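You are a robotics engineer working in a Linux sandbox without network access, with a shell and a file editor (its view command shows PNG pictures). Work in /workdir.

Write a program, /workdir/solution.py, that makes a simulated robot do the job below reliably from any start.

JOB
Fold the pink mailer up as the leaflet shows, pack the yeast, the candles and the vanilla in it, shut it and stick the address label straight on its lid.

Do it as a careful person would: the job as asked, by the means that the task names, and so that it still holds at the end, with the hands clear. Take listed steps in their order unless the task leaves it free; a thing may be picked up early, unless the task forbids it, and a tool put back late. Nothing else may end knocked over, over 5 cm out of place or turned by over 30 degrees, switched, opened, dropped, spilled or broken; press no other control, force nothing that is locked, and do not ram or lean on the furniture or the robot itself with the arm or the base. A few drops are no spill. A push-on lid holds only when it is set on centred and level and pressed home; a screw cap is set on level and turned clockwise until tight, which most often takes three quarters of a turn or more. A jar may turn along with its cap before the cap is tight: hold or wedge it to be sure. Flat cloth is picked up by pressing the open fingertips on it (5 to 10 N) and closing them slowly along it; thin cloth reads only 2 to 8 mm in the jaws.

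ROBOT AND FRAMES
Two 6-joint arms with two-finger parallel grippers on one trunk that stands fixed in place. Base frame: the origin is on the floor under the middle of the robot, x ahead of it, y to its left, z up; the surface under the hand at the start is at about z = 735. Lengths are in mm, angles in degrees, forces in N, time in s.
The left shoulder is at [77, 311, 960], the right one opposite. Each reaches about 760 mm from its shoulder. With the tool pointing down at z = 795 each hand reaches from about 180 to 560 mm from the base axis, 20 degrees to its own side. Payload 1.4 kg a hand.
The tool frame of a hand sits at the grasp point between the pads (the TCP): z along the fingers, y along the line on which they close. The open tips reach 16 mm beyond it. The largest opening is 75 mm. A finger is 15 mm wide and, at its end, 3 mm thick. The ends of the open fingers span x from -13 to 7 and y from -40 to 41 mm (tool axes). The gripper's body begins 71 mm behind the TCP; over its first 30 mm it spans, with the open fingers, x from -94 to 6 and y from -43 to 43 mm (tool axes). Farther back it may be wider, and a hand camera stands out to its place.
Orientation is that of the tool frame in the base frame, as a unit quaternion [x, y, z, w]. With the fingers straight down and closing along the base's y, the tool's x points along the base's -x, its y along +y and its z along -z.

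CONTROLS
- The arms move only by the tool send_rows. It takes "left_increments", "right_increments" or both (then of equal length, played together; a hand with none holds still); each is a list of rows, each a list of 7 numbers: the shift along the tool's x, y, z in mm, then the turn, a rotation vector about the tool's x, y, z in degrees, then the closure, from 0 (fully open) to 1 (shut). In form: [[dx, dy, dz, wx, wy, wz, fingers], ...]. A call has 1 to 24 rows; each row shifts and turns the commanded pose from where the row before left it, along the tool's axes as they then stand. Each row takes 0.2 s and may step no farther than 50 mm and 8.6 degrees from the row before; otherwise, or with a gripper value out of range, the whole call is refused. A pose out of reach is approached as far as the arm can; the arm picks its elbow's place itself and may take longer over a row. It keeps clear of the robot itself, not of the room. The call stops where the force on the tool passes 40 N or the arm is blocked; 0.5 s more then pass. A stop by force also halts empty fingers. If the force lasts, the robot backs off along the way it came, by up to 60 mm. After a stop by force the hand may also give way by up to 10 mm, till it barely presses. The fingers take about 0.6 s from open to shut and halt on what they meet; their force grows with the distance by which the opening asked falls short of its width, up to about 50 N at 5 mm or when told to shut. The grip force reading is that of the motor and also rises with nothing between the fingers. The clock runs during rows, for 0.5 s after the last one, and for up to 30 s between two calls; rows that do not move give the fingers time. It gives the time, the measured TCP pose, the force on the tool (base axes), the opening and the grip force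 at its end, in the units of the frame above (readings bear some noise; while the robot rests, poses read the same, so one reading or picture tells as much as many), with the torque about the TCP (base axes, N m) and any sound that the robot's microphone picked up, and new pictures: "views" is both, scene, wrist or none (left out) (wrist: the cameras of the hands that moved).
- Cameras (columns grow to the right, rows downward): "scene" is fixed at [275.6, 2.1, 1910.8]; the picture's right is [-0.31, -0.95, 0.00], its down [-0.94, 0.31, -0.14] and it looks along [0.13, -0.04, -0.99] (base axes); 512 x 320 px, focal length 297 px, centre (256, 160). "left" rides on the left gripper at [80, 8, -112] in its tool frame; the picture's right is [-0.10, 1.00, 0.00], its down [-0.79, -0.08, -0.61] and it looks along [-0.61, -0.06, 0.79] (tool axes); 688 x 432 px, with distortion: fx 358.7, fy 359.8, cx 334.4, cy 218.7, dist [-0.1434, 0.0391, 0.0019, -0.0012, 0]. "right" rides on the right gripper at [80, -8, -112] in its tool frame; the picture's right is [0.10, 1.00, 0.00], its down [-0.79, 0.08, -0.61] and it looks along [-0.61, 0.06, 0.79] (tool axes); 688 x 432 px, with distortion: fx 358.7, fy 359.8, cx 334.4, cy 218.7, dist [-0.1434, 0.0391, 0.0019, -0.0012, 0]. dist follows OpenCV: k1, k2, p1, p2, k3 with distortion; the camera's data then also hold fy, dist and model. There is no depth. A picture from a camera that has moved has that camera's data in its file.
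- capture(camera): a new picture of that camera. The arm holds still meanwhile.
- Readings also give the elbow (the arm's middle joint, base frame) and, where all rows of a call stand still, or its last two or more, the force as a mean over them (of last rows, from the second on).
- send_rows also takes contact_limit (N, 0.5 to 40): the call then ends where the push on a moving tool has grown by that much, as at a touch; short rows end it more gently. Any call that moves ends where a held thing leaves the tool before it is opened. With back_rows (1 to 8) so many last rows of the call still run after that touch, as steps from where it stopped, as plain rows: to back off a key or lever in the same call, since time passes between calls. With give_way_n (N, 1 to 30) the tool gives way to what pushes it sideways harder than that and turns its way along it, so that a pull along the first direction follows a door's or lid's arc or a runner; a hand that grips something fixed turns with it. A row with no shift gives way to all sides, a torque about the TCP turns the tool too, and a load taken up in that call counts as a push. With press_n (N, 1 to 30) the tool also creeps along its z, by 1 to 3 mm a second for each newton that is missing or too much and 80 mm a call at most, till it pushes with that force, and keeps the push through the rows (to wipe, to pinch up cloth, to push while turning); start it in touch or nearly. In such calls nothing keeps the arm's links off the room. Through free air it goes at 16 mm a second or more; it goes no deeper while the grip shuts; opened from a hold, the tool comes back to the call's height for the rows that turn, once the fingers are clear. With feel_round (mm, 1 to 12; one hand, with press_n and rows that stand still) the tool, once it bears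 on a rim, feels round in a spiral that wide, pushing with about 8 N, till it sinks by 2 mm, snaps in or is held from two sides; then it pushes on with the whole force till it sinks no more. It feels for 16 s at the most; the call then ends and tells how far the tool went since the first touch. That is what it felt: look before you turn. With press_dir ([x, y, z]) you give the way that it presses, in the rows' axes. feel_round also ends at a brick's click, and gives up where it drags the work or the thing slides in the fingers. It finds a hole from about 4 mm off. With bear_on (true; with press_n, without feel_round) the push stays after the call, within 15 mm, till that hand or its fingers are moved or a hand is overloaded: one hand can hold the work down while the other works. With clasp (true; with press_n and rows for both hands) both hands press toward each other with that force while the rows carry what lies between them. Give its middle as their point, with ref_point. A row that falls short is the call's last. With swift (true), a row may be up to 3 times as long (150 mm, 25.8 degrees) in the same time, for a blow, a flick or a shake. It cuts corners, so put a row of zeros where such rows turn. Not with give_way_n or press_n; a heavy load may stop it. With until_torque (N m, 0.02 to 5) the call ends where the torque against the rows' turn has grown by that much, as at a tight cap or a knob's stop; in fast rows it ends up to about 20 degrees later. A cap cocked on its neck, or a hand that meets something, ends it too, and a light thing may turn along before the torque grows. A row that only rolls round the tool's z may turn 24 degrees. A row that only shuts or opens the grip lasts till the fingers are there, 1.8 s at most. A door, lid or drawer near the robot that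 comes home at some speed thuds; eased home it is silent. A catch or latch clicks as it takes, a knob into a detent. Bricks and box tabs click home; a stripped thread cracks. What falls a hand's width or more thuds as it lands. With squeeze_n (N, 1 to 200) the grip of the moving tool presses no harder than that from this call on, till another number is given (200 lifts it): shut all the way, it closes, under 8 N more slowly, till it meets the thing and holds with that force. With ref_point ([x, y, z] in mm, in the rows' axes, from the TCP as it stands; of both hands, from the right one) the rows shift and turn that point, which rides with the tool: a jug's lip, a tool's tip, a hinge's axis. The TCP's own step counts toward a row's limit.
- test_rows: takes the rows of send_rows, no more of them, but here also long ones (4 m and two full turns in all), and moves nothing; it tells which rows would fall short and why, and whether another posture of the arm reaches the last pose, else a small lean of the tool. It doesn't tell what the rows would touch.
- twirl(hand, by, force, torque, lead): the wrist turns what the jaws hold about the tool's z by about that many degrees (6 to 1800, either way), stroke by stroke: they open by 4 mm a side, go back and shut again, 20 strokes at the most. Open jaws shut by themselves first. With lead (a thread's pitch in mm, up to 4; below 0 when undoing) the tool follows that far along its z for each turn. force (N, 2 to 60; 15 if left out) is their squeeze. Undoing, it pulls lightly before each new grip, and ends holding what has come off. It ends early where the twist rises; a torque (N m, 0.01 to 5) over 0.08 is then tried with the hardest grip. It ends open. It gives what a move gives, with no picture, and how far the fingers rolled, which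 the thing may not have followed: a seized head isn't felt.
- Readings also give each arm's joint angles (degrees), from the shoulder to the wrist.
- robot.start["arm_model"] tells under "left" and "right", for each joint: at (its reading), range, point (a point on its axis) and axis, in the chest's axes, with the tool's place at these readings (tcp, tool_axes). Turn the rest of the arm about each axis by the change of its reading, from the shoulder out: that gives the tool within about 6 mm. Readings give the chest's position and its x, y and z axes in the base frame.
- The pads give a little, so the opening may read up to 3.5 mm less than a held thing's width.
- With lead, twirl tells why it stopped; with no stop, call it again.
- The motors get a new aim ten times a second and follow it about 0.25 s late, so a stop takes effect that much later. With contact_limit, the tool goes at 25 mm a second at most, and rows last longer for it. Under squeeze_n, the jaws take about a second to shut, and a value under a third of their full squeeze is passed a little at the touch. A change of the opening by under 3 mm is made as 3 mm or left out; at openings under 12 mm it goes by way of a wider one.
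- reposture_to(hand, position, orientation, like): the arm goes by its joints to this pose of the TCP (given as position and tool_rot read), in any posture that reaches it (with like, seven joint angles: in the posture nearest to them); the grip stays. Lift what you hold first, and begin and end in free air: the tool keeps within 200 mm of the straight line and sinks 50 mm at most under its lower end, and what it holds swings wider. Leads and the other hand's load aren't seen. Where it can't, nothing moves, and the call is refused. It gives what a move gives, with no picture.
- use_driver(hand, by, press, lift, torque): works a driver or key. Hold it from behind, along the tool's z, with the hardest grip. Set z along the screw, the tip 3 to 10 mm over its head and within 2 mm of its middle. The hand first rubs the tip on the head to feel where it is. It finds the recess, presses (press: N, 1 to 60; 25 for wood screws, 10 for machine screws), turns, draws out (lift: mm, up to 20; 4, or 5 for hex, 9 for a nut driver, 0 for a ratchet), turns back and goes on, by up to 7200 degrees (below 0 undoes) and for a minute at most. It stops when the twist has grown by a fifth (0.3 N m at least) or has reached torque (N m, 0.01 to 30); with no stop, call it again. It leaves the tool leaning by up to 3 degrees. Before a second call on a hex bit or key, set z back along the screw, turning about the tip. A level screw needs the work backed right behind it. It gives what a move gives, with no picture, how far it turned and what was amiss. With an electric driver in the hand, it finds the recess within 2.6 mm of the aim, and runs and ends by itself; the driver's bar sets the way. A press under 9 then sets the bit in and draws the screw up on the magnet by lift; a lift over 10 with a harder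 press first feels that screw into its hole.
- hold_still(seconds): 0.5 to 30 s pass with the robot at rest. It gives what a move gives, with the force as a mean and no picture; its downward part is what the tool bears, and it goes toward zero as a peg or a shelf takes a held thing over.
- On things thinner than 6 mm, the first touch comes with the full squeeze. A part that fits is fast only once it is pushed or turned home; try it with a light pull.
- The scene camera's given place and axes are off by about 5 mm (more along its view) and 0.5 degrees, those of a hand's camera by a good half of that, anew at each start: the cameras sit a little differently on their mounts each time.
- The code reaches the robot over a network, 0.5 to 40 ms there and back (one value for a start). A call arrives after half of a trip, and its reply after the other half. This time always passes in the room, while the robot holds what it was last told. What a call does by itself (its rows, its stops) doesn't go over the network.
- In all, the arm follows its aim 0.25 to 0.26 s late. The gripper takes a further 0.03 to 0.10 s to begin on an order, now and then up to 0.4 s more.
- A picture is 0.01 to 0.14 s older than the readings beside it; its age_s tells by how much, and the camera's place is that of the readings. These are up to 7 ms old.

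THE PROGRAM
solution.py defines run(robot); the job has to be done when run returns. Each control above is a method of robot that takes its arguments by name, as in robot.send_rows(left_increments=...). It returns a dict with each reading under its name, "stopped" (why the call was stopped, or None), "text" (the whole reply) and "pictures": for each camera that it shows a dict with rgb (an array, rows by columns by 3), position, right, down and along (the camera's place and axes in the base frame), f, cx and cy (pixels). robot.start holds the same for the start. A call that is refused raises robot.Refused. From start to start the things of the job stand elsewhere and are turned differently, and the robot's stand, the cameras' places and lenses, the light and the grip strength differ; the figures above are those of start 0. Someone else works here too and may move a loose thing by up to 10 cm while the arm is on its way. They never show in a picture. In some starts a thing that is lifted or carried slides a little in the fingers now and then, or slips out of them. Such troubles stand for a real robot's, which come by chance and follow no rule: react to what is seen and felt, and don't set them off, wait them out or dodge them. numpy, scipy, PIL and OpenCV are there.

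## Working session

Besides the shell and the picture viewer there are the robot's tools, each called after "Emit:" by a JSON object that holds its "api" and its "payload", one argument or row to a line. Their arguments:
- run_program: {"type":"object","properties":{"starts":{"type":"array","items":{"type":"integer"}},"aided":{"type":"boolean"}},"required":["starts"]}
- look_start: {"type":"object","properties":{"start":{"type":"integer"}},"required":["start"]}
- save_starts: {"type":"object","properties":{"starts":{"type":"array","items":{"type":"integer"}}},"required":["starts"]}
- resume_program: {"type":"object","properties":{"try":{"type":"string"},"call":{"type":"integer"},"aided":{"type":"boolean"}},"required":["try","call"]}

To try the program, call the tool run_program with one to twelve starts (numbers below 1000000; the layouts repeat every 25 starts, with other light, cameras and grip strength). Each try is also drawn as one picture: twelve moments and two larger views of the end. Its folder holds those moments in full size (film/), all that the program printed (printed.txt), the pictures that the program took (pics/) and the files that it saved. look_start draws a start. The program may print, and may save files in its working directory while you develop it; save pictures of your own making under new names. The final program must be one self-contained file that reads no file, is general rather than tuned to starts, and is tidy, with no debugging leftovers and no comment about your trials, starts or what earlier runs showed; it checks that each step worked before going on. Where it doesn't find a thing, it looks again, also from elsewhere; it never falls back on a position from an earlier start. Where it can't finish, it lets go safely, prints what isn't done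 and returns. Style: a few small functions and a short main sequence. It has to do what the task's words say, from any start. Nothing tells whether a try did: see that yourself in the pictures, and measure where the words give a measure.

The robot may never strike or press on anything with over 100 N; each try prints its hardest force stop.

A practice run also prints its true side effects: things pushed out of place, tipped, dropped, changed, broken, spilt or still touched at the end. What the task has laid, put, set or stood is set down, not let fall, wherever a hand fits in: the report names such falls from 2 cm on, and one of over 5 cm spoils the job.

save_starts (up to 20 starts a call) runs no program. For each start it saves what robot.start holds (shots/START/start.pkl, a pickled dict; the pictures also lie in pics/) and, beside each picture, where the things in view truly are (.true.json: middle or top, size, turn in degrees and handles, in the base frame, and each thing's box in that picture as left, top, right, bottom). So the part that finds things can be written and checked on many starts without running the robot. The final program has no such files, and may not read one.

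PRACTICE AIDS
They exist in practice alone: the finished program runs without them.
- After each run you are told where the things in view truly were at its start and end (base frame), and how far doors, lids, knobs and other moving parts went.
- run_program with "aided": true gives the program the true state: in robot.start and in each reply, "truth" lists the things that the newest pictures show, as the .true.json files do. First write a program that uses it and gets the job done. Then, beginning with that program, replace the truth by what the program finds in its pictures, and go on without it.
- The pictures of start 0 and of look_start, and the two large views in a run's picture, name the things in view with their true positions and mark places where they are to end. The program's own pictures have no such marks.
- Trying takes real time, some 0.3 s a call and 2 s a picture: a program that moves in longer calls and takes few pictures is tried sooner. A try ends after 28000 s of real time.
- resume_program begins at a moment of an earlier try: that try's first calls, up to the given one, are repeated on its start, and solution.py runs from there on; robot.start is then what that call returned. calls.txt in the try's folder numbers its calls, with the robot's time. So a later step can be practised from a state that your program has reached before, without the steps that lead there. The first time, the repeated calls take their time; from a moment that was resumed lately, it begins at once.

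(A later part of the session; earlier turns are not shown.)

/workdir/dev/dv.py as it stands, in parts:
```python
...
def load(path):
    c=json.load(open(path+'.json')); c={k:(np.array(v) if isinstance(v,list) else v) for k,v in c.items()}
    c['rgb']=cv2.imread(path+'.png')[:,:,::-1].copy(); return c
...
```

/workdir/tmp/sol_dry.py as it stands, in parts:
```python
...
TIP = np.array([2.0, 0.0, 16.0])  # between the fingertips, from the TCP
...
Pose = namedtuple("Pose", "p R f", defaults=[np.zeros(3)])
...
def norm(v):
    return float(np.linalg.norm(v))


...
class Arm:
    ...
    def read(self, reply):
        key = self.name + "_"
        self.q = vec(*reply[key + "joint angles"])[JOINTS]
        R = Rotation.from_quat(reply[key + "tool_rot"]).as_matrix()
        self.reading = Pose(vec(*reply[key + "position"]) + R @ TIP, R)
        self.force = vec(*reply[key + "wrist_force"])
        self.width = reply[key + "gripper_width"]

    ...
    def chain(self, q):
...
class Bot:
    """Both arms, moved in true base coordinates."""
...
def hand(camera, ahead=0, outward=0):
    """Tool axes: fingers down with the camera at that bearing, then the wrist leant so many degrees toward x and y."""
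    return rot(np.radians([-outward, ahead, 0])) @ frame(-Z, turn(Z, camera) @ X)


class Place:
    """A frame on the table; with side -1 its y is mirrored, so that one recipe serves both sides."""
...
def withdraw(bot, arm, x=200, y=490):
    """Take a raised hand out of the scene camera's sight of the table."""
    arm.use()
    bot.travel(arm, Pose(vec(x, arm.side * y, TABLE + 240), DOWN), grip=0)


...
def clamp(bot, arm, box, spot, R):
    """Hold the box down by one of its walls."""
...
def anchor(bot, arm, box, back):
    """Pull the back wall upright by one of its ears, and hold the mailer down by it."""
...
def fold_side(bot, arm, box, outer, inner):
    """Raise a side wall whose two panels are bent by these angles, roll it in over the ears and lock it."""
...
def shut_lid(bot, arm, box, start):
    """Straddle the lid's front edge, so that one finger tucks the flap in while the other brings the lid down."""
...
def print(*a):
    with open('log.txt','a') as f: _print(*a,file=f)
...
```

```bash
cd /workdir; grep -n -i '^cal\|station\|^==\|look' runs/104_start1011/log.txt | cut -c1-170 | head -90
```

```text
1:== find the things  resume call 1  t=0
2:#12 look1 [415.9 -75.8 -25.6] off [18.9 13.2  0.4]  
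3:#46 look2 [415.9 -75.7 -25.7] off [18.9 13.3  0.3]  
4:cal left 9 0.87 [-1.2 -0.8  0.5  0.1 -1.   1.3 15.9 11.9  2.1 -2.3 -2.9  3.8 -0.2  0.  -0. ]
5:#86 look3 [415.9 -75.7 -25.6] off [ 0. -0.  0.]  
6:cal right 11 0.93 [ 0.  -1.4  0.2  0.3 -1.8  0.9 20.9  6.8 -2.4 -0.5 -1.4 -2.1  0.2  0.2  0.1]
7:edge 260 station [390.4  34.3   0. ]
12:== move the cartons aside  resume call 113  t=172
21:== lay the blank straight  resume call 148  t=222
22:#153 look4 [415.8 -75.7 -25.6] off [-0. -0. -0.]  
32:#179 look5 [397.9  24.7  -4.9] off [-0.3 -0.4 -0.3]  
35:#198 look6 [391.   32.8  -1. ] off [-1.2 -0.3  0.6]  
36:#235 look7 [390.9  32.8  -1.1] off [-1.2 -0.3  0.6]  
37:cal left 10 0.90 [-1.1 -1.   0.8  0.1 -1.2  1.5 17.8 11.8  1.3 -2.1 -2.9  3.8 -0.2 -0.1 -0. ]
38:#272 look8 [391.   32.8  -1.1] off [ 0.   0.1 -0. ]  
39:cal right 10 0.92 [-0.  -1.   0.3  0.1 -1.8  0.9 20.7  5.8 -0.4 -0.5 -1.3 -2.   0.3  0.2  0.1]
40:== crease the left wall  resume call 273  t=420
46:#295 look9 [390.1  32.6  -1.1] off [-0.8  0.7  0. ] Li=22 
47:== crease the right wall  resume call 296  t=472
53:#318 look10 [390.4  30.6  -1.2] off [-0.6 -1.2 -0.2] Li=21 Ri=22 
54:== lift the lid  resume call 319  t=523
75:#368 look11 [397.6  28.2  -5.3] off [-0.4 -0.7 -0.2] B=42 Li=21 Ri=21 
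76:== push the blank on  resume call 369  t=620
77:#374 look12 [398.2  29.3  -5.2] off [ 0.2  0.4 -0.1] B=42 Li=21 Ri=21 
87:#400 look13 [429.7  33.3  -1.6] off [ 0.7 -0.2 -0.5] B=41 Li=21 Ri=21 
88:== crease the front wall  resume call 401  t=677
93:#422 look14 [429.7  34.1  -1.6] off [ 0.7 -0.4 -0.5] F=6 B=41 Li=21 Ri=21 
98:#443 look15 [431.   33.5  -1.4] off [ 1.1  0.1 -0.3] F=23 B=41 Li=21 Ri=21 
99:== raise the front wall  resume call 444  t=767
116:#481 look16 [430.9  32.6  -1.6] off [-0.1 -0.9 -0.5] F=86 B=41 eLF=-12 Li=21 eRF=-12 Ri=21 
117:== raise the back wall  resume call 482  t=825
129:#514 look17 [431.9  32.7  -1.6] off [ 0.9 -1.8 -0.5] F=86 B=111(-36) eLF=-12 Li=21 eRF=-12 Ri=21 
130:== turn in the left back ear  resume call 515  t=893
147:#552 look18 [431.3  33.   -1.6] off [ 0.4 -1.5 -0.5] F=86 B=60 eLF=-12 eLB=91(-7) Li=21 eRF=-12 Ri=21 
148:== turn in the right back ear  resume call 553  t=953
165:#590 look19 [431.2  33.3  -1.6] off [ 0.2 -1.2 -0.6] F=86 B=60 eLF=-12 eLB=91 Li=21 eRF=-12 eRB=89 Ri=21 
166:== turn in the left front ear  resume call 591  t=1014
170:#617 look20 [431.5  33.6  -2. ] off [ 0.6 -1.9 -1. ] F=86 B=60 eLF=90(-6) eLB=91 Li=21 eRF=-12 eRB=89 Ri=21 
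171:== turn in the right front ear  resume call 618  t=1073
175:#645 look21 [432.8  33.1  -1.7] off [ 0.9 -1.4 -0.6] F=87 B=60 eLF=90 eLB=91 Li=21 eRF=90 eRB=89 Ri=21 
176:== lock the left wall  resume call 646  t=1135
206:#708 look22 [438.9  31.4  -7.4] off [-1.1 -1.2 -0.3] F=88 B=87(+3) eLF=90 eLB=90 Lo=90 Lt=88 Li=91 eRF=89 eRB=86(+4) Ri=21 
207:== lock the right wall  resume call 709  t=1237
236:#771 look23 [442.   25.7  -6.9] off [-0.1 -2.  -0.8] F=89 B=89 eLF=90 eLB=90 Lo=90 Lt=86(+4) Li=93(-3) eRF=90 eRB=90 Ro=90 Rt=92 Ri=88 
237:== pack the cartons  resume call 772  t=1340
247:#835 look24 [441.9  25.3  -7. ] off [-0.1 -2.3 -0.9] F=89 B=89 eLF=90 eLB=90 Lo=90 Lt=86(+4) Li=93(-3) eRF=90 eRB=90 Ro=90 Rt=92 Ri=88 
251:#863 look25 [442.4  26.2  -7.2] off [-0.7 -1.5 -0.1] F=89 B=89 eLF=90 eLB=90 Lo=90 Lt=86(+4) Li=93(-3) eRF=90 eRB=90 Ro=90 Rt=92 Ri=88 
252:== bend the flap  resume call 864  t=1488
261:#898 look26 [444.9  25.   -7.6] off [-0.1 -2.8 -0.5] F=90 B=89 lid=-14 flap=68(-6) eLF=90 eLB=90 Lo=90 Lt=86(+4) Li=93(-3) eRF=90 eRB=90 Ro=90 Rt=92 Ri=88 
262:== fold the left wing  resume call 899  t=1553
265:#918 look27 [447.1  25.2  -7.8] off [ 0.  -2.6 -0.7] F=90 B=89 lid=-14 flap=68(-7) eLF=90 eLB=90 Lo=90 Lt=86(+4) Li=93(-3) eRF=90 eRB=90 Ro=90 Rt=92 Ri=88 
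268:#938 look28 [448.   24.6  -8. ] off [-0.1 -2.2 -0.9] F=90 B=89 lid=-14 flap=68(-8) eLF=90 eLB=90 Lo=90 Lt=86(+4) Li=93(-3) eRF=90 eRB=90 Ro=90 Rt=92 Ri=88 
271:#958 look29 [448.5  24.6  -8. ] off [ 0.4 -2.1 -0.9] F=90 B=90 lid=-14 flap=68(-8) eLF=90 eLB=90 Lo=90 Lt=86(+4) Li=93(-3) eRF=90 eRB=90 Ro=90 Rt=92 Ri=88 
274:#977 look30 [450.4  25.1  -7.8] off [ 0.3 -1.7 -0.7] F=90 B=90 lid=-14 flap=68(-8) eLF=90 eLB=90 Lo=90 Lt=86(+4) Li=94(-4) eRF=90 eRB=90 Ro=90 Rt=92 Ri=88 
277:#996 look31 [452.   24.6  -7.5] off [-0.1 -2.3 -0.4] F=90 B=90 lid=-14 flap=68(-11) eLF=90 eLB=90 Lo=90 Lt=86(+4) Li=94(-4) eRF=90 eRB=90 Ro=90 Rt=92 Ri=88 
280:#1015 look32 [453.5  24.5  -7.4] off [ 0.5 -2.3 -0.3] F=90 B=90 lid=-14 flap=68(-9) eLF=90 eLB=90 Lo=90 Lt=86(+4) Li=94(-4) eRF=90 eRB=90 Ro=90 Rt=92 Ri=88 
283:#1035 look33 [454.5  24.8  -7.4] off [ 0.4 -2.1 -0.3] F=90 B=90 lid=-14 flap=68(-9) eLF=90 eLB=90 Lo=90 Lt=86(+4) Li=94(-4) eRF=90 eRB=90 Ro=90 Rt=92 Ri=88 
286:#1055 look34 [455.1  25.   -7.3] off [ 0.  -1.9 -0.2] F=90 B=90 lid=-14 flap=68(-12) eLF=90 eLB=90 Lo=90 Lt=86(+4) Li=94(-4) eRF=90 eRB=90 Ro=90 Rt=92 Ri=88 
```

```bash
cd /workdir; for r in runs/104_start* runs/093_start*; do echo -n "$r "; grep '^cal' $r/log.txt | tail -2 | python3 -c "
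import sys,re
o=[]
for l in sys.stdin:
    v=[float(x) for x in re.findall(r'-?\d+\.\d*',l[l.index('['):])]
    o.append('%s %5.1f %5.1f %5.1f'%(l.split()[1][0],*v[6:9]))
print(' | '.join(o),end=' ')"; awk '/^== lock the left/{p=1} /^== shut/{p=0} p' $r/log.txt | grep ' look' | sed 's/.*look[0-9]* \[//; s/\].*//' | awk '{printf "(%d,%d,%d)",$1,$2,$3}' | cut -c1-150; echo -n "   reach:"; awk '/^== lock the left/{p=1} /^== pack/{p=0} p' $r/log.txt | grep -c "out of reach"; done
```

```text
runs/104_start100 l  15.3   6.0  -0.7 | r   2.1   2.0   4.9 (427,-32,0)(428,-38,0)(429,-38,0)(431,-39,0)(433,-38,0)(430,-41,0)
   reach:0
runs/104_start101 l  12.7  14.8  -2.2 | r  14.8   7.9  -1.7 (437,-14,-3)(439,-21,-3)(439,-21,-3)(440,-20,-3)(442,-21,-2)(444,-22,-2)(444,-23,-2)
   reach:0
runs/104_start1010 l  12.2  -0.4   0.6 | r  12.0   1.9   2.4 (430,-41,1)(432,-43,2)(432,-42,2)(432,-43,2)(432,-43,2)(433,-42,2)
   reach:0
runs/104_start1011 l  17.8  11.8   1.3 | r  20.7   5.8  -0.4 (438,31,-7)(442,25,-6)(441,25,-7)(442,26,-7)(444,25,-7)(447,25,-7)(448,24,-8)(448,24,-8)(450,25,-7)(452,24,-7)(453,24,-7)(454,24,-7)(455,25,-7)
   reach:0
runs/104_start1016 l  17.2 -12.5  -0.0 | r   1.2   1.4   2.3 (428,-4,-2)(427,-5,-1)(428,-5,-1)(428,-5,-1)(428,-5,0)(427,-4,-1)
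   reach:0
runs/104_start1022 l   0.6   5.5   1.8 | r  14.0   4.3   0.1 (419,-37,0)(421,-40,0)(421,-40,0)(420,-40,0)(420,-41,0)(421,-41,0)
   reach:0
runs/104_start1023 l   9.5  -6.3  -3.9 | r  -9.4  -7.4   2.9 (418,-51,-2)(421,-56,-1)(421,-56,-1)(420,-57,0)(420,-56,0)(419,-57,0)
   reach:0
runs/104_start1024 l  -6.2   3.7   3.7 | r  14.8   0.3   0.3 (422,-45,1)(425,-47,1)(425,-47,1)(426,-48,1)(427,-48,2)(429,-48,2)
   reach:0
runs/104_start1054 l  12.9  -4.6  -0.5 | r  15.1  -0.6   1.1 (436,-22,-1)(436,-25,0)(437,-25,0)(439,-25,0)(441,-25,0)(442,-25,0)
   reach:0
runs/104_start1063 l   8.0   7.4   1.5 | r  23.9  12.6  -1.8 (419,-38,-3)(410,-63,-4)(407,-79,-4)(383,-113,-4)(373,-127,-5)(361,-147,-6)
   reach:24
runs/104_start112 l   3.7  13.7   3.8 | r  17.7  16.9   4.7 (424,-28,-2)(428,-30,-1)(428,-30,-1)(427,-31,-1)(425,-30,-1)(424,-30,-1)
   reach:0
runs/104_start1187 l  -0.4  -5.5   4.9 | r  10.4  -1.6   3.9 (419,-45,-2)(424,-46,-2)(425,-44,-2)(425,-46,-1)(427,-45,-1)(427,-46,-1)
   reach:0
runs/093_start50 l  24.1  -7.6   0.6 | r   9.2  -9.3   5.6 (442,-45,0)(440,-50,0)(441,-50,0)(441,-50,0)(442,-50,0)(439,-51,0)
   reach:0
runs/093_start51 l   4.1   8.8  -1.6 | r  11.3   1.3  -1.9 (416,-28,-1)(418,-37,0)(418,-36,0)(419,-38,0)(414,-44,0)(409,-43,0)
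   reach:0
runs/093_start52 l  -4.4   4.9   1.6 | r   9.7   5.9   3.6 (417,-39,0)(422,-38,0)(422,-37,1)(421,-39,1)(419,-38,1)(415,-39,1)
   reach:0
runs/093_start54 l   2.1   4.2  -1.2 | r  -0.7   8.3   0.5 (420,-13,-2)(421,-15,-1)(421,-16,-2)(421,-14,-1)(422,-16,-1)(423,-15,-1)(423,-16,-1)
   reach:0
runs/093_start55 l   0.6  12.8   2.5 | r   0.7  14.2   1.7 (405,-27,1)(407,-29,2)(407,-29,2)(410,-30,3)(407,-31,3)(405,-31,3)
   reach:0
runs/093_start57 l   4.9  12.7   1.1 | r   0.5  10.9   0.7 (417,-33,0)(420,-39,0)(420,-38,0)(421,-39,0)(423,-39,0)(425,-38,0)
   reach:0
runs/093_start60 l   7.5   6.4   0.8 | r   0.9  10.2   1.3 (417,-39,1)(420,-40,1)(420,-40,1)(421,-41,1)(421,-41,1)(421,-41,1)
   reach:0
runs/093_start63 l   5.3  -5.8   1.3 | r  27.9   0.4  -1.4 (428,-48,-2)(435,-51,-1)(435,-51,-1)(434,-52,-1)(431,-51,0)(432,-51,0)
   reach:0
runs/093_start66 l  20.3 -12.1  -0.9 | r   6.3  -0.3   1.9 (433,-12,-1)(429,-12,0)(429,-12,0)(432,-14,0)(431,-13,0)(431,-13,-1)
   reach:0
runs/093_start67 l  -2.6   2.3  -1.5 | r -17.5   5.2  -1.1 (404,10,-4)(405,10,-4)(405,9,-4)(405,11,-4)(403,10,-4)(402,12,-3)(402,12,-3)
   reach:0
runs/093_start70 l   1.3   2.3   4.5 | r  -3.4   6.1   3.8 (412,-40,-1)(415,-40,-1)(415,-40,-1)(415,-41,-1)(415,-41,0)(415,-42,0)
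   reach:0
runs/093_start71 l   7.2  -6.9  -7.0 | r -30.2   4.2   0.9 (405,17,-6)(415,9,-5)(415,10,-5)(417,8,-5)(416,9,-4)(412,12,-5)
   reach:0
```

```bash
cd /workdir; cat dev/dry2.py; cat mk.sh; sed -n 1,200p dev/dt.py; tail -5 runs/104_start1063/calls.txt | cut -c1-600
```

```text
"""whole-sequence dry run without vision: python3 dev/dry2.py LAYOUT.. (env DX,DY,DH shift the box at each look)"""
import sys,pickle,os,json,numpy as np
W='/workdir/tmp/dry/'+sys.argv[1]; os.makedirs(W,exist_ok=True); os.chdir(W)
geo={}; exec(open('/workdir/dev/geo.py').read(),geo)
KNOWN=[('raise the front wall','hands'),('stick on the label','feeder'),('raise the front wall','r keepout'),('crease the front wall','r keepout')]*('ALL' not in os.environ)
def one(s):
    open('log.txt','w').close()
    G={}; exec(compile(open('/workdir/tmp/sol_dry.py').read(),'solution.py','exec'),G); D=G['D']; vec=G['vec']
    st=pickle.load(open('/workdir/shots/%d/start.pkl'%s,'rb')); st.pop('truth',None); T={}
    for c in ['scene','right','left']:
        for t in json.load(open(f'/workdir/shots/{s}/pics/000_{c}.true.json'))['things']: T[t['name']]=t
    arms=[G['Arm'](n,st) for n in('left','right')]; v0=G['View'](st['pictures']['scene'],arms); warn={}
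    def flag(k,v):
        f=sys._getframe(); names=[]
        while f: names.append(f.f_code.co_name); f=f.f_back
        who=[n for n in names if n not in('flag','send','play','go','travel','send_rows','land','follow','jaws','<listcomp>','<dictcomp>','check','command','see_from','<lambda>')][0]
        k=(D['step'],who,k); warn[k]=min(v,warn.get(k,1e9))
    class Fake:
        t=0; start=st
        def step(s,dt):
            s.t+=dt; b=D['bot']; r=dict(time_s=s.t,stopped=None,text='heard: click' if D['step'].startswith('lock') and np.linalg.norm(b.left.push+b.right.push)>29 else '',pictures={})
            for a in b.arms:
                q=a.q_aim; p,R=a.chain(q)[:2]; k=a.name+'_'
                r.update({k+'joint angles':list(np.insert(q,2,0)),k+'tool_rot':G['Rotation'].from_matrix(R).as_quat(),k+'position':p-R@G['TIP'],k+'wrist_force':[0,0,0],k+'gripper_width':round(max(9 if D['step'].startswith('lock') else 2.5,75*(1-a.grip)),1)})
            return r
        def send_rows(s,**k): return s.step(.5+.2*len(k.get('left_increments') or k['right_increments']))
        def hold_still(s,seconds): return s.step(seconds)
    pics=[0]
    def see(b,arm=None): pics[0]+=1; return v0
    def search(view,th,*a):
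        if not th.state.any(): t=T[G['NAMES'].get(th.colour,'pink mailer')]; th.state=np.r_[*t['centre'][:2],G['wrap'](t['yaw']+90),th.state[3:]]
        return 1
    def look(b,box,loose=()):
        for a in b.arms*int(bool(loose) or box['front']>45):
            if not G['lookout'](b,a,box): flag('no lookout '+a.name,0)
        pics[0]+=1
        if D['step'] in('crease the left wall','crease the front wall') and not D.get(D['step']): D[D['step']]=1; box.state[:3]=D['table'].station+[float(os.environ.get(k,0)) for k in('DX','DY','DH')]
        return box.place
    def adj(a,v,b):
        G['print']('views',len(v))
        if 'CAL' in os.environ:
            import glob
            logs=sorted(glob.glob('/workdir/runs/07[89]_*/log.txt')); L=open(logs[(s*7+int(os.environ['CAL']))%len(logs)]).read().split('\n')
            a.cal=np.array([l for l in L if l.startswith('cal '+a.name)][-1].split('[')[1].strip(']').split(),float)
        return 1
    sp=G['spot']; G['spot']=lambda v,t,n,r,h,*a:(t.state.__setitem__(slice(3),[*n,h[1]]) or True) if t.colour=='pale' else r!=15 and sp(v,t,n,r,h); G['keep']=lambda *a:0
    cr=G['crease']; G['crease']=lambda *a,**k:[cr(*a,**k),True][1]
    G.update(locate=lambda *a:1,see=see,search=search,look=look,refine=lambda *a,**k:1,adjust=adj,holds=lambda *a:True)
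    cmd=G['Arm'].steer; last={}
    def command(a,*args):
        out=cmd(a,*args); q=a.q_aim; m=np.minimum(q-a.limits[:,0],a.limits[:,1]-q)
        if m.min()<5: flag('%s J%d'%(a.name[0],m.argmin()),m.min())
        w=round(75*(1-a.grip)/5)*5; P=geo['handpts'](G['Pose'](out.p+out.R@G['TIP'],out.R),w,a.side); near=P[abs(P[:,1])<300,0]
        if len(near) and near.min()<162: flag(a.name[0]+' keepout',near.min())
        p,R,_=a.true_pose(q); P=np.vstack([geo['handpts'](G['Pose'](p,R),w,a.side),geo['armpts'](a,q)]); last[a.side]=P[::3]; tb=D['table']
        if len(last)==2:
            d=G['cdist'](*last.values()).min()
            if d<20: flag('hands',d)
        if tb.feeder.state.any():
            L=tb.feeder.place.local(P); d=np.linalg.norm(np.maximum(abs(L-[0,0,37.5])-[59,60,37.5],0),axis=1).min()
            if d<10: flag('feeder',d)
            if d<10 and 'V' in os.environ: print(D['step'],'tip',tb.box.place.local(p).round(),'pt',tb.box.place.local(P[np.linalg.norm(np.maximum(abs(L-[0,0,37.5])-[59,60,37.5],0),axis=1).argmin()]).round(),'feeder',tb.feeder.state,d)
        d=(tb.edge+495+(P[:,2]-735)*.55-P[:,0]).min()
        if tb.edge and d<20: flag('leaflet',d)
        if 'travel' in [sys._getframe(i).f_code.co_name for i in(1,2)] or 'let_go' in [sys._getframe(i).f_code.co_name for i in range(4,9)] and p[2]>735+100:
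            if tb.box.state.any():
                L=tb.box.place.local(P); F=dict(zip(G['FOLDS'],tb.box.state[3:]))
                if (abs(L[:,1])<280).any():
                    d={n:geo['pdist'](L,F,n).min() for n in G['PANELS']}; n=min(d,key=d.get)
                    if d[n]<14: flag('%s %s'%(a.name[0],n),d[n]); 'V' in os.environ and print(D['step'],n,d[n].round(),'tip',tb.box.place.local(p).round(),'pt',L[geo['pdist'](L,F,n).argmin()].round(),[c.state for c in tb.cartons.values()])
        return out
    G['Arm'].steer=command; G['_print']=lambda *a,**k:print(*a,**k) if k else None
    f=Fake(); G['run'](f); log=open('log.txt').read().split('\n')
    print('##',s,'t=%.0f calls %d pics %d'%(f.t,D['calls'],pics[0]),*[l for l in log if l.startswith(('edge','FAILED','trouble','hanging'))],'views',*[l[6:] for l in log if l.startswith('views')])
    print('  ','; '.join('%s/%s %s %.0f'%(*k,v) for k,v in warn.items() if (k[0],k[2]) not in KNOWN),flush=True)
for s in sys.argv[1:]: one(int(s))
#!/bin/sh
# mk.sh "devrun arguments" [extra dev file]
cat src/a_core.py src/b_blank.py src/c_see.py src/c2_look.py src/d_fold.py src/d2_set.py src/e_pack.py src/f_lid.py src/g_label.py src/h_main.py dev/dt.py $2 > solution.py
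printf '\n\ndef run(robot):\n    devrun(robot,%s)\n' "$1" >> solution.py


np.set_printoptions(precision=1, suppress=True, linewidth=200)
import pickle,time,traceback,glob
LONG={'front':'front wall','back':'back wall','lid':'lid','flap':'tuck flap'}; ABBR={'front':'F','back':'B','lid':'lid','flap':'flap'}
for s_,w_ in((1,'left'),(-1,'right')):
    for k_,l_,a_ in(('front ear','front ear','e%sF'),('back ear','back ear','e%sB'),('wing','lid wing','w%s'),('outer','outer wall','%so'),('top','wall top','%st'),('inner','inner wall','%si')):
        LONG[k_,s_]=w_+' '+l_; ABBR[k_,s_]=a_%w_[0].upper()
SHORT={'pink mailer '+LONG[k]:ABBR[k] for k in LONG}
D=dict(calls=0,T={},age={},off=(np.zeros(2),np.zeros(2),0.),truth=False,looks=0,table=None,verbose=True)
_print=print
def print(*a):
    with open('log.txt','a') as f: _print(*a,file=f)
def ang(n):
    t=D['T'].get('pink mailer '+LONG[n]); return t['now'] if t else 0.
def toworld(x,y,h):
    a,b,d=D['off']; return np.r_[b+(turn(Z,d)@vec(x-a[0],y-a[1],0))[:2],wrap(h+d)]
def truebox(raw=False):
    T,A=D['T'],D['age']; l,r='pink mailer left wall top','pink mailer right wall top'
    if A.get('pink mailer',-1)>=min(A.get(l,-1),A.get(r,-1)): t=T['pink mailer']; v=(*t['centre'][:2],t['yaw']+90)
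    else: l,r=vec(*T[l]['pivot']),vec(*T[r]['pivot']); v=(*(l+r)[:2]/2,math.degrees(math.atan2(r[0]-l[0],l[1]-r[1])))
    return vec(*v) if raw else toworld(*v)
def tr(b):
    o=[]; done=all(ang((k,s))>80 for k in('top',) for s in(1,-1))
    for t in b.last.get('truth') or []:
        if 'now' in t and abs(t['now'])>1.9 and not(done and 86<t['now']<94 and ('wall' in t['name'] or 'ear' in t['name'])): o.append('%s=%.0f'%(SHORT.get(t['name'],t['name']),t['now']))
    return ' '.join(['M%.0f,%.0f y%.0f t%s'%(*truebox(),D['T'].get('pink mailer',{}).get('tilt'))]+sorted(o)) if D['T'] else ''
def show(b,arm,F,tag='',aim=None):
    i=lambda v:','.join('%.0f'%x for x in v)
    print('  #%d'%D['calls'],tag,arm.name[0],'tip',i(F.local(arm.pose.p)),'err',i(F.local(arm.pose.p)-F.local((aim or arm.aim).p)),'F',i(F.axes.T@arm.force),'w',arm.width,tr(b))
def tab(b,arm,tag):
    if not D['T']: return
    a,t,i=[ang((k,arm.side)) for k in('outer','top','inner')]
    r=np.radians(np.cumsum([a,t,i])); y=98.5+np.cos(r)@[69,7,68.5]; z=np.sin(r)@[69,7,68.5]
    print('  #%d'%D['calls'],tag,'w',arm.width,'F',arm.force,'at',Place(*truebox()).toward(arm).local(arm.pose.p),a,t,i,'tab %.1f %.1f'%(y,z),'clicks',b.clicks)
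NAMES={'yellow':'yeast','blue':'candles','green':'vanilla','white':'address label','pale':'address label'}
def cart(b,c,tag):
    t=D['T'].get(NAMES[c.colour])
    if not t: return
    w=toworld(*t['centre'][:2],t['yaw']+90); M=Place(*truebox())
    print('  #%d'%D['calls'],tag,t['name'],'est',c.state,'off',c.state[:2]-w[:2],'%.1f'%wrap(c.state[2]-w[2],180),'z',t['centre'][2],'tilt',t['tilt'],'w',b.left.width,'inbox',M.local(vec(*w[:2],0))[:2],'%.0f'%wrap(w[2]-M.heading,180))
def lab(b,arm,P,tag):
    t=D['T'].get('address label')
    if not t: return
    w=toworld(*t['centre'][:2],t['yaw']+90)
    print('  #%d'%D['calls'],tag,'tip',P.local(arm.pose.p),'F',arm.force,'w',arm.width,P.local(vec(*w[:2],t['centre'][2])),'yaw %.1f'%wrap(w[2]-P.heading),'tilt',t['tilt'],t['foot_top_z'])
KEEP=('q_aim','push','bias','lag','grip','point','cal','sent','q','reading','width','force','busy','adrift')
def armstate(a): return {k:(tuple(v) if isinstance(v,Pose) else v if np.isscalar(v) else v.copy()) for k in KEEP for v in[getattr(a,k)]}
def setarm(a,d): a.__dict__.update({k:Pose(*v) if isinstance(v,tuple) else v for k,v in d.items()})
def things(t): return [t.box,t.label,t.feeder,*t.cartons.values()]
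SEEN=[]
_see,_look,_adjust=see,look,adjust
def see(b,arm=None):
    v=_see(b,arm); p=dict(D['cap']['pictures'][arm.name if arm else 'scene']); p['rgb']=cv2.imencode('.png',np.asarray(p['rgb']))[1]
    SEEN.append((p,[armstate(a) for a in b.arms],arm.name if arm else None)); return v
def keep(b,name,box):
    t=D['T'].get('address label')
    pickle.dump((SEEN[-2:],box.state,t and (toworld(*t['centre'][:2],t['yaw']+90),t),name),open(name+'.pkl','wb'))
def adjust(arm,views,box):
    s=_adjust(arm,views,box); print('cal',arm.name,len(views),'%.2f'%s,arm.cal)
    if D['T']: t=truebox(True); D['off']=(t[:2],box.state[:2].copy(),wrap(box.state[2]-t[2]))
    return s
_land=Bot.land
def land_(b,arm,pose,back=12*Z):
    try: _land(b,arm,pose,back)
    except Failed:
        print('  land miss',arm.pose.p-pose.p,'F',b.left.force,b.right.force,'other',[a.pose.p-a.aim.p for a in b.arms if a is not arm],'q',arm.q,arm.q_aim,arm.bias); raise
Bot.land=land_
_crease=crease
def crease(*a,**k):
    h=_crease(*a,**k); print('  held',h); return h
def look(b,box,loose=()):
    SEEN.clear(); before=box.state.copy(); t0=time.time(); err=None
    try: _look(b,box,loose)
    except Failed as e: err=e
    D['looks']+=1; true=np.r_[truebox(),[ang(n) for n in FOLDS]] if D['T'] else None
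    pickle.dump((SEEN,before,true,D['step'],loose),open('look%02d.pkl'%D['looks'],'wb'))
    if D['T']:
        d=wrap(box.state-true)
        print('#%d look%d'%(D['calls'],D['looks']),box.state[:3],'off',d[:3],' '.join('%s=%.0f%s'%(ABBR[n],t,'(%+.0f)'%e if abs(e)>2.5 else '') for n,t,e in zip(FOLDS,true[3:],d[3:]) if abs(t)>1.9 or abs(e)>2.5),err or '')
        if D['truth'] and D['step'] not in list(STEPS)[:3]: box.state=true; err=None
    else: print('#%d look%d'%(D['calls'],D['looks']),box.state,err or '')
    if err: raise err
    return box.place
def devrun(robot,resume=None,stop=None,truth=False,steps=None):
    class Shim: pass
    steps=steps or STEPS; s=Shim(); table=Table(); first=0; points={}
    if resume:
        run_=glob.glob('/workdir/runs/%s*'%resume)[0]; s.start=pickle.load(open(run_+'/start.pkl','rb')); points=pickle.load(open(run_+'/points.pkl','rb'))
        name=min(points,key=lambda k:(round(abs(points[k]['t']-robot.start['time_s']),1),-points[k]['i'])); P=points[name]; print('resume',name,P['t'],robot.start['time_s'])
        first=list(steps).index(name); points={k:v for k,v in points.items() if v['i']<P['i']}
    else: s.start=robot.start
    pickle.dump(dict(s.start),open('start.pkl','wb')); b=Bot(s); note=b.note
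    def rec(r):
        note(r)
        for t in r.get('truth') or []: D['T'][t['name']]=t; D['age'][t['name']]=D['calls']
        for l in r['text'].split('\n'):
            if 'out of reach' in l or l and not l.startswith(('left','right','time_s','chest','truth','stops so','picture','scene')): print('  #%d TEXT'%D['calls'],l.replace('approached as far as the arm can: ','')[:170])
    b.note=rec; rec({**robot.start,'text':''})
    if resume:
        for a,d in zip(b.arms,P['arms']): setarm(a,d)
        for t,v in zip(things(table),P['things']): t.state=v
        table.edge,table.station=P['table']; D.update(P['D'])
    class Count:
        Refused=getattr(robot,'Refused',Exception)
        def capture(s,camera):
            D['calls']+=1; D['cap']=r=robot.capture(camera=camera)
            for t in r.get('truth') or []: D['T'][t['name']]=t; D['age'][t['name']]=D['calls']
            return r
        def __getattr__(s,n):
            D['calls']+=1; return getattr(robot,n)
    b.robot=Count(); D['truth']=truth; D['bot']=b; D['table']=table
    for i,(n,step) in list(enumerate(steps.items()))[first:]:
        D['step']=n
        points[n]=dict(i=i,t=b.last['time_s'],arms=[armstate(a) for a in b.arms],things=[t.state.copy() for t in things(table)],table=(table.edge,table.station),D=pickle.loads(pickle.dumps({k:D[k] for k in('calls','T','age','off','looks')})))
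        pickle.dump(points,open('points.pkl','wb')); print('== %s  resume call %d  t=%.0f'%(n,D['calls']+1,b.last['time_s']))
        if n==stop: break
        try: step(b,table)
        except Failed as e:
            print('FAILED',n,'#%d'%D['calls'],e,[f.name for f in traceback.extract_tb(e.__traceback__)][1:],tr(b)); _print('FAILED',n,e); return
        if i==0:
            print('edge',table.edge,'station',table.station)
            for c in things(table)[3:]+[table.label]: cart(b,c,'found')
    print('END t=%.0f'%b.last['time_s'],tr(b))
1053 1816.7 s send_rows
1054 1819.2 s send_rows
1055 1821.1 s send_rows
1056 1821.9 s send_rows
1057 1822.9 s send_rows
```

```bash
cd /workdir; ls runs/104_start1063 | head -50 | tr '\n' ' '; ls runs/104_start1063/film; python3 - <<'E'
import cv2,glob,numpy as np
f=sorted(glob.glob('runs/104_start1063/film/*'))[-2:]
im=[cv2.imread(x) for x in f]; print([i.shape for i in im])
h=min(i.shape[0] for i in im)
cv2.imwrite('tmp/a.png',np.hstack([cv2.resize(i,(int(i.shape[1]*420/i.shape[0]),420)) for i in im]))
E
```

```text
calls.txt film film.png log.txt look01.pkl look02.pkl look03.pkl look04.pkl look05.pkl look06.pkl look07.pkl look08.pkl look09.pkl look10.pkl look11.pkl look12.pkl look13.pkl look14.pkl look15.pkl look16.pkl look17.pkl look18.pkl look19.pkl look20.pkl look21.pkl look22.pkl look23.pkl look24.pkl look25.pkl look26.pkl pics points.pkl printed.txt solution.py start.pkl 00_0s.png
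01_95s.png
02_199s.png
03_364s.png
04_524s.png
05_723s.png
06_962s.png
07_1098s.png
08_1262s.png
09_1447s.png
10_1672s.png
11_1823s.png
[(400, 640, 3), (400, 640, 3)]
```

View /workdir/tmp/a.png

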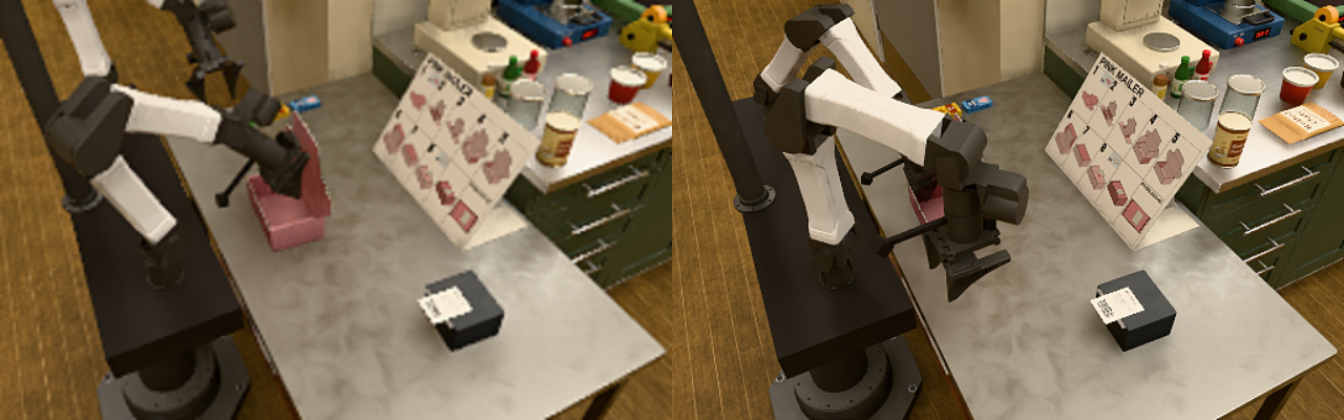

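```bash
cd /workdir; nproc; sh mk.sh ""; cp solution.py tmp/sol_dry.py; grep -h 'edge' runs/104_*/log.txt | head -12; time (for c in "15 -5" "22 0" "15 5" "30 0" "-10 0" "5 -8" "5 8"; do set -- $c; for s in 11 13; do (DX=$1 DH=$2 python3 dev/dry2.py $s 2>&1 | cut -c1-700 | sed "s/^##/## DX=$1 DH=$2/" > tmp/o_$s.txt) & done; wait; cat tmp/o_11.txt tmp/o_13.txt; done)
```

```text
2
edge 300 station [381.4 -30.4   0. ]
edge 296 station [385.7 -18.8   0. ]
edge 260 station [382.5 -37.3   0. ]
edge 260 station [390.4  34.3   0. ]
edge 252 station [382.2  -6.9   0. ]
edge 192 station [352.  -39.1   0. ]
edge 244 station [371.7 -49.8   0. ]
edge 252 station [376.3 -40.5   0. ]
edge 308 station [384.8 -17.3   0. ]
edge 192 station [352.  -33.1   0. ]
edge 204 station [364.  -23.3   0. ]
edge 200 station [360.  -47.3   0. ]
## DX=15 DH=-5 11 t=1226 calls 750 pics 128 edge 244 station [372.  25.   0.] hanging [0. 0. 0.] [92. 51.  0.] views 9 11 10 10
   raise the front wall/stroke l keepout 150; shut the lid/shut_lid l J3 3
## DX=15 DH=-5 13 t=1247 calls 761 pics 126 edge 200 station [360. -42.   0.] hanging [0. 0. 0.] [92. 51.  0.] views 7 10 10 10
   shut the lid/shut_lid r J3 3
## DX=22 DH=0 11 t=1226 calls 750 pics 128 edge 244 station [372.  25.   0.] hanging [0. 0. 0.] [92. 51.  0.] views 9 11 10 10
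   raise the front wall/stroke l keepout 150; shut the lid/shut_lid l J3 3
## DX=22 DH=0 13 t=1246 calls 761 pics 126 edge 200 station [360. -42.   0.] hanging [0. 0. 0.] [92. 51.  0.] views 7 10 10 10
   shut the lid/shut_lid r J3 3
## DX=15 DH=5 11 t=1225 calls 750 pics 128 edge 244 station [372.  25.   0.] hanging [0. 0. 0.] [92. 51.  0.] views 9 11 10 10
   raise the front wall/stroke l keepout 150; shut the lid/shut_lid l J3 3
## DX=15 DH=5 13 t=1246 calls 761 pics 126 edge 200 station [360. -42.   0.] hanging [0. 0. 0.] [92. 51.  0.] views 7 10 10 10
   shut the lid/shut_lid r J3 3
## DX=30 DH=0 11 t=1228 calls 752 pics 128 edge 244 station [372.  25.   0.] hanging [0. 0. 0.] [92. 51.  0.] views 9 11 10 10
   raise the front wall/stroke l keepout 150; shut the lid/shut_lid l J3 3
## DX=30 DH=0 13 t=1250 calls 763 pics 126 edge 200 station [360. -42.   0.] hanging [0. 0. 0.] [92. 51.  0.] views 7 10 10 10
   shut the lid/shut_lid r J3 3
## DX=-10 DH=0 11 t=1177 calls 726 pics 124 edge 244 station [372.  25.   0.] hanging [0. 0. 0.] [92. 51.  0.] views 9 11 10 10
   raise the front wall/stroke l keepout 140; bend the flap/bend_flap l J5 5; bend the flap/rise l J5 5; shut the lid/shut_lid l J3 3
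## DX=-10 DH=0 13 t=1196 calls 737 pics 122 edge 200 station [360. -42.   0.] hanging [0. 0. 0.] [92. 51.  0.] views 7 10 10 10
   shut the lid/shut_lid r J3 3
## DX=5 DH=-8 11 t=1225 calls 750 pics 128 edge 244 station [372.  25.   0.] hanging [0. 0. 0.] [92. 51.  0.] views 9 11 10 10
   raise the front wall/stroke l keepout 150; shut the lid/shut_lid l J3 3
## DX=5 DH=-8 13 t=1246 calls 761 pics 126 edge 200 station [360. -42.   0.] hanging [0. 0. 0.] [92. 51.  0.] views 7 10 10 10
   shut the lid/shut_lid r J3 3
## DX=5 DH=8 11 t=1224 calls 750 pics 128 edge 244 station [372.  25.   0.] hanging [0. 0. 0.] [92. 51.  0.] views 9 11 10 10
   raise the front wall/stroke l keepout 150; shut the lid/shut_lid l J3 3
## DX=5 DH=8 13 t=1245 calls 761 pics 126 edge 200 station [360. -42.   0.] hanging [0. 0. 0.] [92. 51.  0.] views 7 10 10 10
   shut the lid/shut_lid r J3 3
real	3m13.506s
user	5m51.889s
sys	0m1.435s
```

```bash
cd /workdir; cat > dev/win.py <<'E'
"""working window of the late actions"""
import sys,pickle,os,numpy as np
os.makedirs('/workdir/tmp/dry/w',exist_ok=True); os.chdir('/workdir/tmp/dry/w')
geo={}; exec(open('/workdir/dev/geo.py').read(),geo)
G={}; exec(compile(open('/workdir/tmp/sol_dry.py').read(),'solution.py','exec'),G); globals().update({k:v for k,v in G.items() if k!='print'})
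st=pickle.load(open('/workdir/shots/11/start.pkl','rb')); st.pop('truth',None)
G['show']=G['tab']=lambda *a,**k:0
S={}
class Fake:
    start=st
    def step(s):
        b=S['b']; r=dict(time_s=0,stopped=None,text='heard: click' if np.linalg.norm(b.left.push+b.right.push)>29 else '',pictures={})
        for a in b.arms:
            q=a.q_aim; p,R=a.chain(q)[:2]; k=a.name+'_'
            r.update({k+'joint angles':list(np.insert(q,2,0)),k+'tool_rot':Rotation.from_matrix(R).as_quat(),k+'position':p-R@TIP,k+'wrist_force':[0,0,0],k+'torque':[0,0,0],k+'gripper_width':round(max(9,75*(1-a.grip)),1)})
            out=a.sent; P=geo['handpts'](Pose(out.p+out.R@TIP,out.R),round(75*(1-a.grip)/5)*5,a.side); near=P[abs(P[:,1])<300,0]
            if len(near) and a is S['a']: S['k']=min(S['k'],near.min())
        return r
    def send_rows(s,**k): return s.step()
    def hold_still(s,seconds): return s.step()
acts={'side':lambda b,a,P:fold_side(b,a,P,0,21),'clampS':lambda b,a,P:clamp(b,a,P,(-15,95,50),hand(180,-29,0)),'anchor':lambda b,a,P:anchor(b,a,P,66),'clampF':lambda b,a,P:clamp(b,a,P,(-61.5,45,46),hand(90,0,48)),
 'flap':bend_flap,'wing':fold_wing,'shut':lambda b,a,P:shut_lid(b,a,P,-9)}
for n in sys.argv[2:]:
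  for y,h in eval(sys.argv[1]):
    o=[]
    for x in eval(os.environ.get('XS','(385,395,405,415,425,435,445,455)')):
        S['b']=b=Bot(Fake()); S['a']=b.left; S['k']=999; withdraw(b,b.left); S['k']=999
        try: acts[n](b,b.left,Place(x,y,h)); o.append('%d:%3d'%(x,S['k']))
        except Failed as e: o.append('%d:---'%x)
    print('%-7s y%4d h%3d '%(n,y,h),' '.join(o),flush=True)
E
time ( python3 dev/win.py "[(y,h) for y in(-55,25,55) for h in(-6,0,6)]" side flap clampF > tmp/o1.txt & python3 dev/win.py "[(y,h) for y in(-55,25,55) for h in(-6,0,6)]" wing anchor clampS > tmp/o2.txt; wait ); cat tmp/o1.txt tmp/o2.txt
```

```text
side    y -55 h -6  385:171 395:179 405:187 415:196 425:204 435:212 445:221 455:229
side    y -55 h  0  385:160 395:168 405:176 415:184 425:192 435:200 445:209 455:217
side    y -55 h  6  385:150 395:158 405:166 415:174 425:182 435:191 445:199 455:207
side    y  25 h -6  385:164 395:173 405:181 415:190 425:199 435:208 445:216 455:225
side    y  25 h  0  385:152 395:160 405:168 415:177 425:185 435:194 445:202 455:211
side    y  25 h  6  385:141 395:149 405:158 415:166 425:174 435:183 445:191 455:200
side    y  55 h -6  385:163 395:172 405:180 415:189 425:198 435:206 445:215 455:224
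side    y  55 h  0  385:149 395:158 405:166 415:175 425:184 435:192 445:201 455:210
side    y  55 h  6  385:138 395:147 405:155 415:164 425:172 435:181 445:189 455:198
flap    y -55 h -6  385:307 395:317 405:327 415:337 425:347 435:357 445:367 455:377
flap    y -55 h  0  385:277 395:287 405:297 415:307 425:317 435:327 445:337 455:347
flap    y -55 h  6  385:244 395:254 405:264 415:274 425:284 435:294 445:304 455:314
flap    y  25 h -6  385:313 395:323 405:334 415:344 425:354 435:364 445:374 455:384
flap    y  25 h  0  385:281 395:291 405:301 415:311 425:321 435:331 445:341 455:351
flap    y  25 h  6  385:247 395:257 405:267 415:277 425:287 435:297 445:307 455:317
flap    y  55 h -6  385:317 395:327 405:337 415:347 425:357 435:367 445:377 455:387
flap    y  55 h  0  385:295 395:305 405:315 415:325 425:335 435:345 445:355 455:365
flap    y  55 h  6  385:265 395:275 405:285 415:295 425:305 435:315 445:325 455:335
clampF  y -55 h -6  385:247 395:256 405:266 415:276 425:286 435:295 445:305 455:315
clampF  y -55 h  0  385:231 395:240 405:250 415:259 425:269 435:279 445:289 455:298
clampF  y -55 h  6  385:217 395:226 405:236 415:245 425:255 435:264 445:274 455:283
clampF  y  25 h -6  385:252 395:262 405:271 415:281 425:291 435:301 445:311 455:321
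clampF  y  25 h  0  385:234 395:244 405:254 415:264 425:273 435:283 445:293 455:303
clampF  y  25 h  6  385:218 395:228 405:238 415:248 425:258 435:267 445:277 455:287
clampF  y  55 h -6  385:255 395:265 405:275 415:285 425:294 435:304 445:314 455:324
clampF  y  55 h  0  385:237 395:247 405:257 415:266 425:276 435:286 445:296 455:306
clampF  y  55 h  6  385:221 395:230 405:240 415:250 425:260 435:269 445:279 455:289
wing    y -55 h -6  385:399 395:409 405:419 415:429 425:439 435:449 445:459 455:468
wing    y -55 h  0  385:384 395:394 405:404 415:414 425:424 435:435 445:444 455:454
wing    y -55 h  6  385:367 395:377 405:387 415:397 425:407 435:417 445:427 455:437
wing    y  25 h -6  385:397 395:407 405:417 415:427 425:437 435:448 445:--- 455:---
wing    y  25 h  0  385:383 395:393 405:403 415:414 425:424 435:435 445:445 455:456
wing    y  25 h  6  385:367 395:376 405:386 415:396 425:406 435:416 445:426 455:436
wing    y  55 h -6  385:397 395:407 405:418 415:428 425:438 435:--- 445:--- 455:---
wing    y  55 h  0  385:383 395:393 405:403 415:413 425:423 435:433 445:443 455:453
wing    y  55 h  6  385:366 395:376 405:386 415:396 425:406 435:416 445:426 455:436
anchor  y -55 h -6  385:225 395:235 405:244 415:254 425:263 435:273 445:282 455:292
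anchor  y -55 h  0  385:215 395:225 405:234 415:244 425:253 435:263 445:272 455:282
anchor  y -55 h  6  385:207 395:216 405:226 415:235 425:244 435:254 445:263 455:273
anchor  y  25 h -6  385:221 395:230 405:240 415:250 425:259 435:269 445:278 455:288
anchor  y  25 h  0  385:211 395:220 405:230 415:239 425:249 435:258 445:268 455:278
anchor  y  25 h  6  385:203 395:212 405:221 415:231 425:240 435:250 445:259 455:269
anchor  y  55 h -6  385:219 395:229 405:238 415:248 425:258 435:267 445:277 455:287
anchor  y  55 h  0  385:209 395:219 405:228 415:238 425:247 435:257 445:267 455:276
anchor  y  55 h  6  385:201 395:210 405:220 415:229 425:239 435:248 445:258 455:268
clampS  y -55 h -6  385:190 395:200 405:209 415:218 425:227 435:237 445:246 455:255
clampS  y -55 h  0  385:181 395:190 405:199 415:208 425:218 435:227 445:236 455:246
clampS  y -55 h  6  385:173 395:183 405:192 415:201 425:210 435:219 445:228 455:238
clampS  y  25 h -6  385:186 395:195 405:204 415:214 425:223 435:232 445:242 455:251
clampS  y  25 h  0  385:176 395:185 405:194 415:204 425:213 435:222 445:232 455:241
clampS  y  25 h  6  385:168 395:178 405:187 415:196 425:205 435:215 445:224 455:233
clampS  y  55 h -6  385:184 395:193 405:202 415:212 425:221 435:231 445:240 455:250
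clampS  y  55 h  0  385:174 395:183 405:193 415:202 425:211 435:221 445:230 455:240
clampS  y  55 h  6  385:166 395:176 405:185 415:194 425:203 435:213 445:222 455:232
real	0m28.697s
user	0m42.086s
sys	0m0.148s
```

```bash
cd /workdir; cat > dev/ko.py <<'E'
import glob,re,numpy as np
rows=[]
for f in sorted(glob.glob('runs/0[89]*/log.txt')+glob.glob('runs/1*/log.txt')):
    if f<'runs/086': continue
    L=open(f).read().split('\n'); cal={}; last=None; cur=None
    for l in L:
        if l.startswith('cal'): cal[l.split()[1]]=np.array(l.split('[')[1].strip(']').split(),float)
        m=re.match(r'#\d+ look\d+ \[([^\]]*)\]',l)
        if m: last=np.array(m[1].split()[:3],float); cur=None
        m=re.match(r'== lock the (\w+)',l)
        if m and m[1] in cal and last is not None:
            s=1 if m[1]=='left' else -1; c=cal[m[1]]
            x,y,h=last[0]-c[6],s*(last[1]-c[7]),s*last[2]
            cur=[160+.85*(x-395)-1.8*h-.1*(y-25),x,y,h,f[5:-8],m[1],0,c[:6]]; rows.append(cur)
        if cur and 'would meet' in l: cur[6]+=1
rows.sort(key=lambda r:r[0]); print(len(rows))
for r in rows[:22]+[r for r in rows[22:] if r[6]]+rows[-4:]: print('%.0f x%.0f y%.0f h%.1f'%tuple(r[:4]),*r[4:])
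E
python3 dev/ko.py
```

```text
84
152 x395 y51 h3.3 104_start1063 right 3 [-0.6 -1.6  1.8  3.5  1.2 -4.1]
155 x397 y47 h2.4 086_start12 right 0 [-1.2 -1.   1.6  0.3 -1.7 -2.3]
157 x396 y44 h0.7 086_start24 right 0 [-0.9 -1.2  1.5  1.2 -3.1 -3.2]
159 x401 y49 h2.3 093_start63 right 0 [-0.1 -1.5  1.8  3.5  1.2 -4.3]
161 x391 y23 h-2.3 093_start71 left 0 [-0.5 -0.6 -0.5  7.5  2.2 -0.5]
162 x392 y-17 h0.3 090_start33 left 0 [-0.4 -1.4  1.4  3.4 -0.1 -0.2]
164 x407 y45 h2.4 104_start112 right 0 [-1.2 -0.7  1.4  0.4 -1.7 -2.5]
165 x410 y2 h5.6 086_start3 right 0 [-0.1 -1.1  0.7  3.3  1.9 -2.9]
165 x403 y47 h-0.4 086_start2 right 0 [-0.6 -0.9  1.2 -0.2 -0.7 -0.4]
166 x405 y42 h0.9 104_start1022 right 0 [-1.1 -1.1  1.4  3.2 -1.2  3.5]
166 x396 y25 h-2.5 090_start46 left 0 [-0.2 -0.7  0.4  6.7  2.2  0.1]
166 x407 y49 h1.3 086_start14 right 0 [-0.1 -1.2  1.3  2.4  1.5  0.5]
166 x405 y30 h1.2 093_start51 right 0 [-0.  -1.1  0.9  3.  -0.8  0.6]
166 x409 y44 h2.1 104_start1187 right 0 [-1.6 -1.   1.6  0.3 -1.8 -2.3]
166 x404 y6 h1.9 104_start1016 left 0 [-0.4 -1.4  1.3  1.8  1.  -3.8]
167 x398 y-43 h1.3 090_start31 left 0 [ 0.3 -1.6  1.2  2.9  1.3  1. ]
168 x402 y-43 h2.9 086_start0 left 0 [-0.3 -1.1  1.2  2.6 -0.8  1.1]
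168 x407 y47 h-0.1 090_start47 right 0 [-0.9 -1.   1.2  3.4 -1.2  3.6]
169 x401 y11 h-1.5 093_start67 left 0 [ 0.4 -1.2  0.4  2.6  1.1  1.6]
169 x403 y-39 h2.2 093_start55 left 0 [-1.6 -0.9  1.2  0.2 -3.1 -0.9]
169 x404 y-37 h2.2 104_start100 left 0 [-0.9 -1.2  1.1  2.9 -0.9  0.9]
170 x408 y45 h-0.4 093_start52 right 0 [-0.8 -0.9  1.3 -0.3 -0.8 -0.2]
188 x425 y-49 h2.5 104_start1024 left 0 [-0.1 -1.   0.6 -3.6 -0.2  1.5]
189 x422 y-46 h0.7 086_start24 left 0 [-0.8 -0.5  0.7 -4.  -0.2  1.3]
190 x433 y36 h0.7 093_start50 right 0 [-0.2 -1.1  1.7 -2.5 -0.4 -0.3]
193 x441 y-17 h5.5 090_start46 right 0 [ 0.2 -1.2  0.6 -3.3  1.  -1.8]
```

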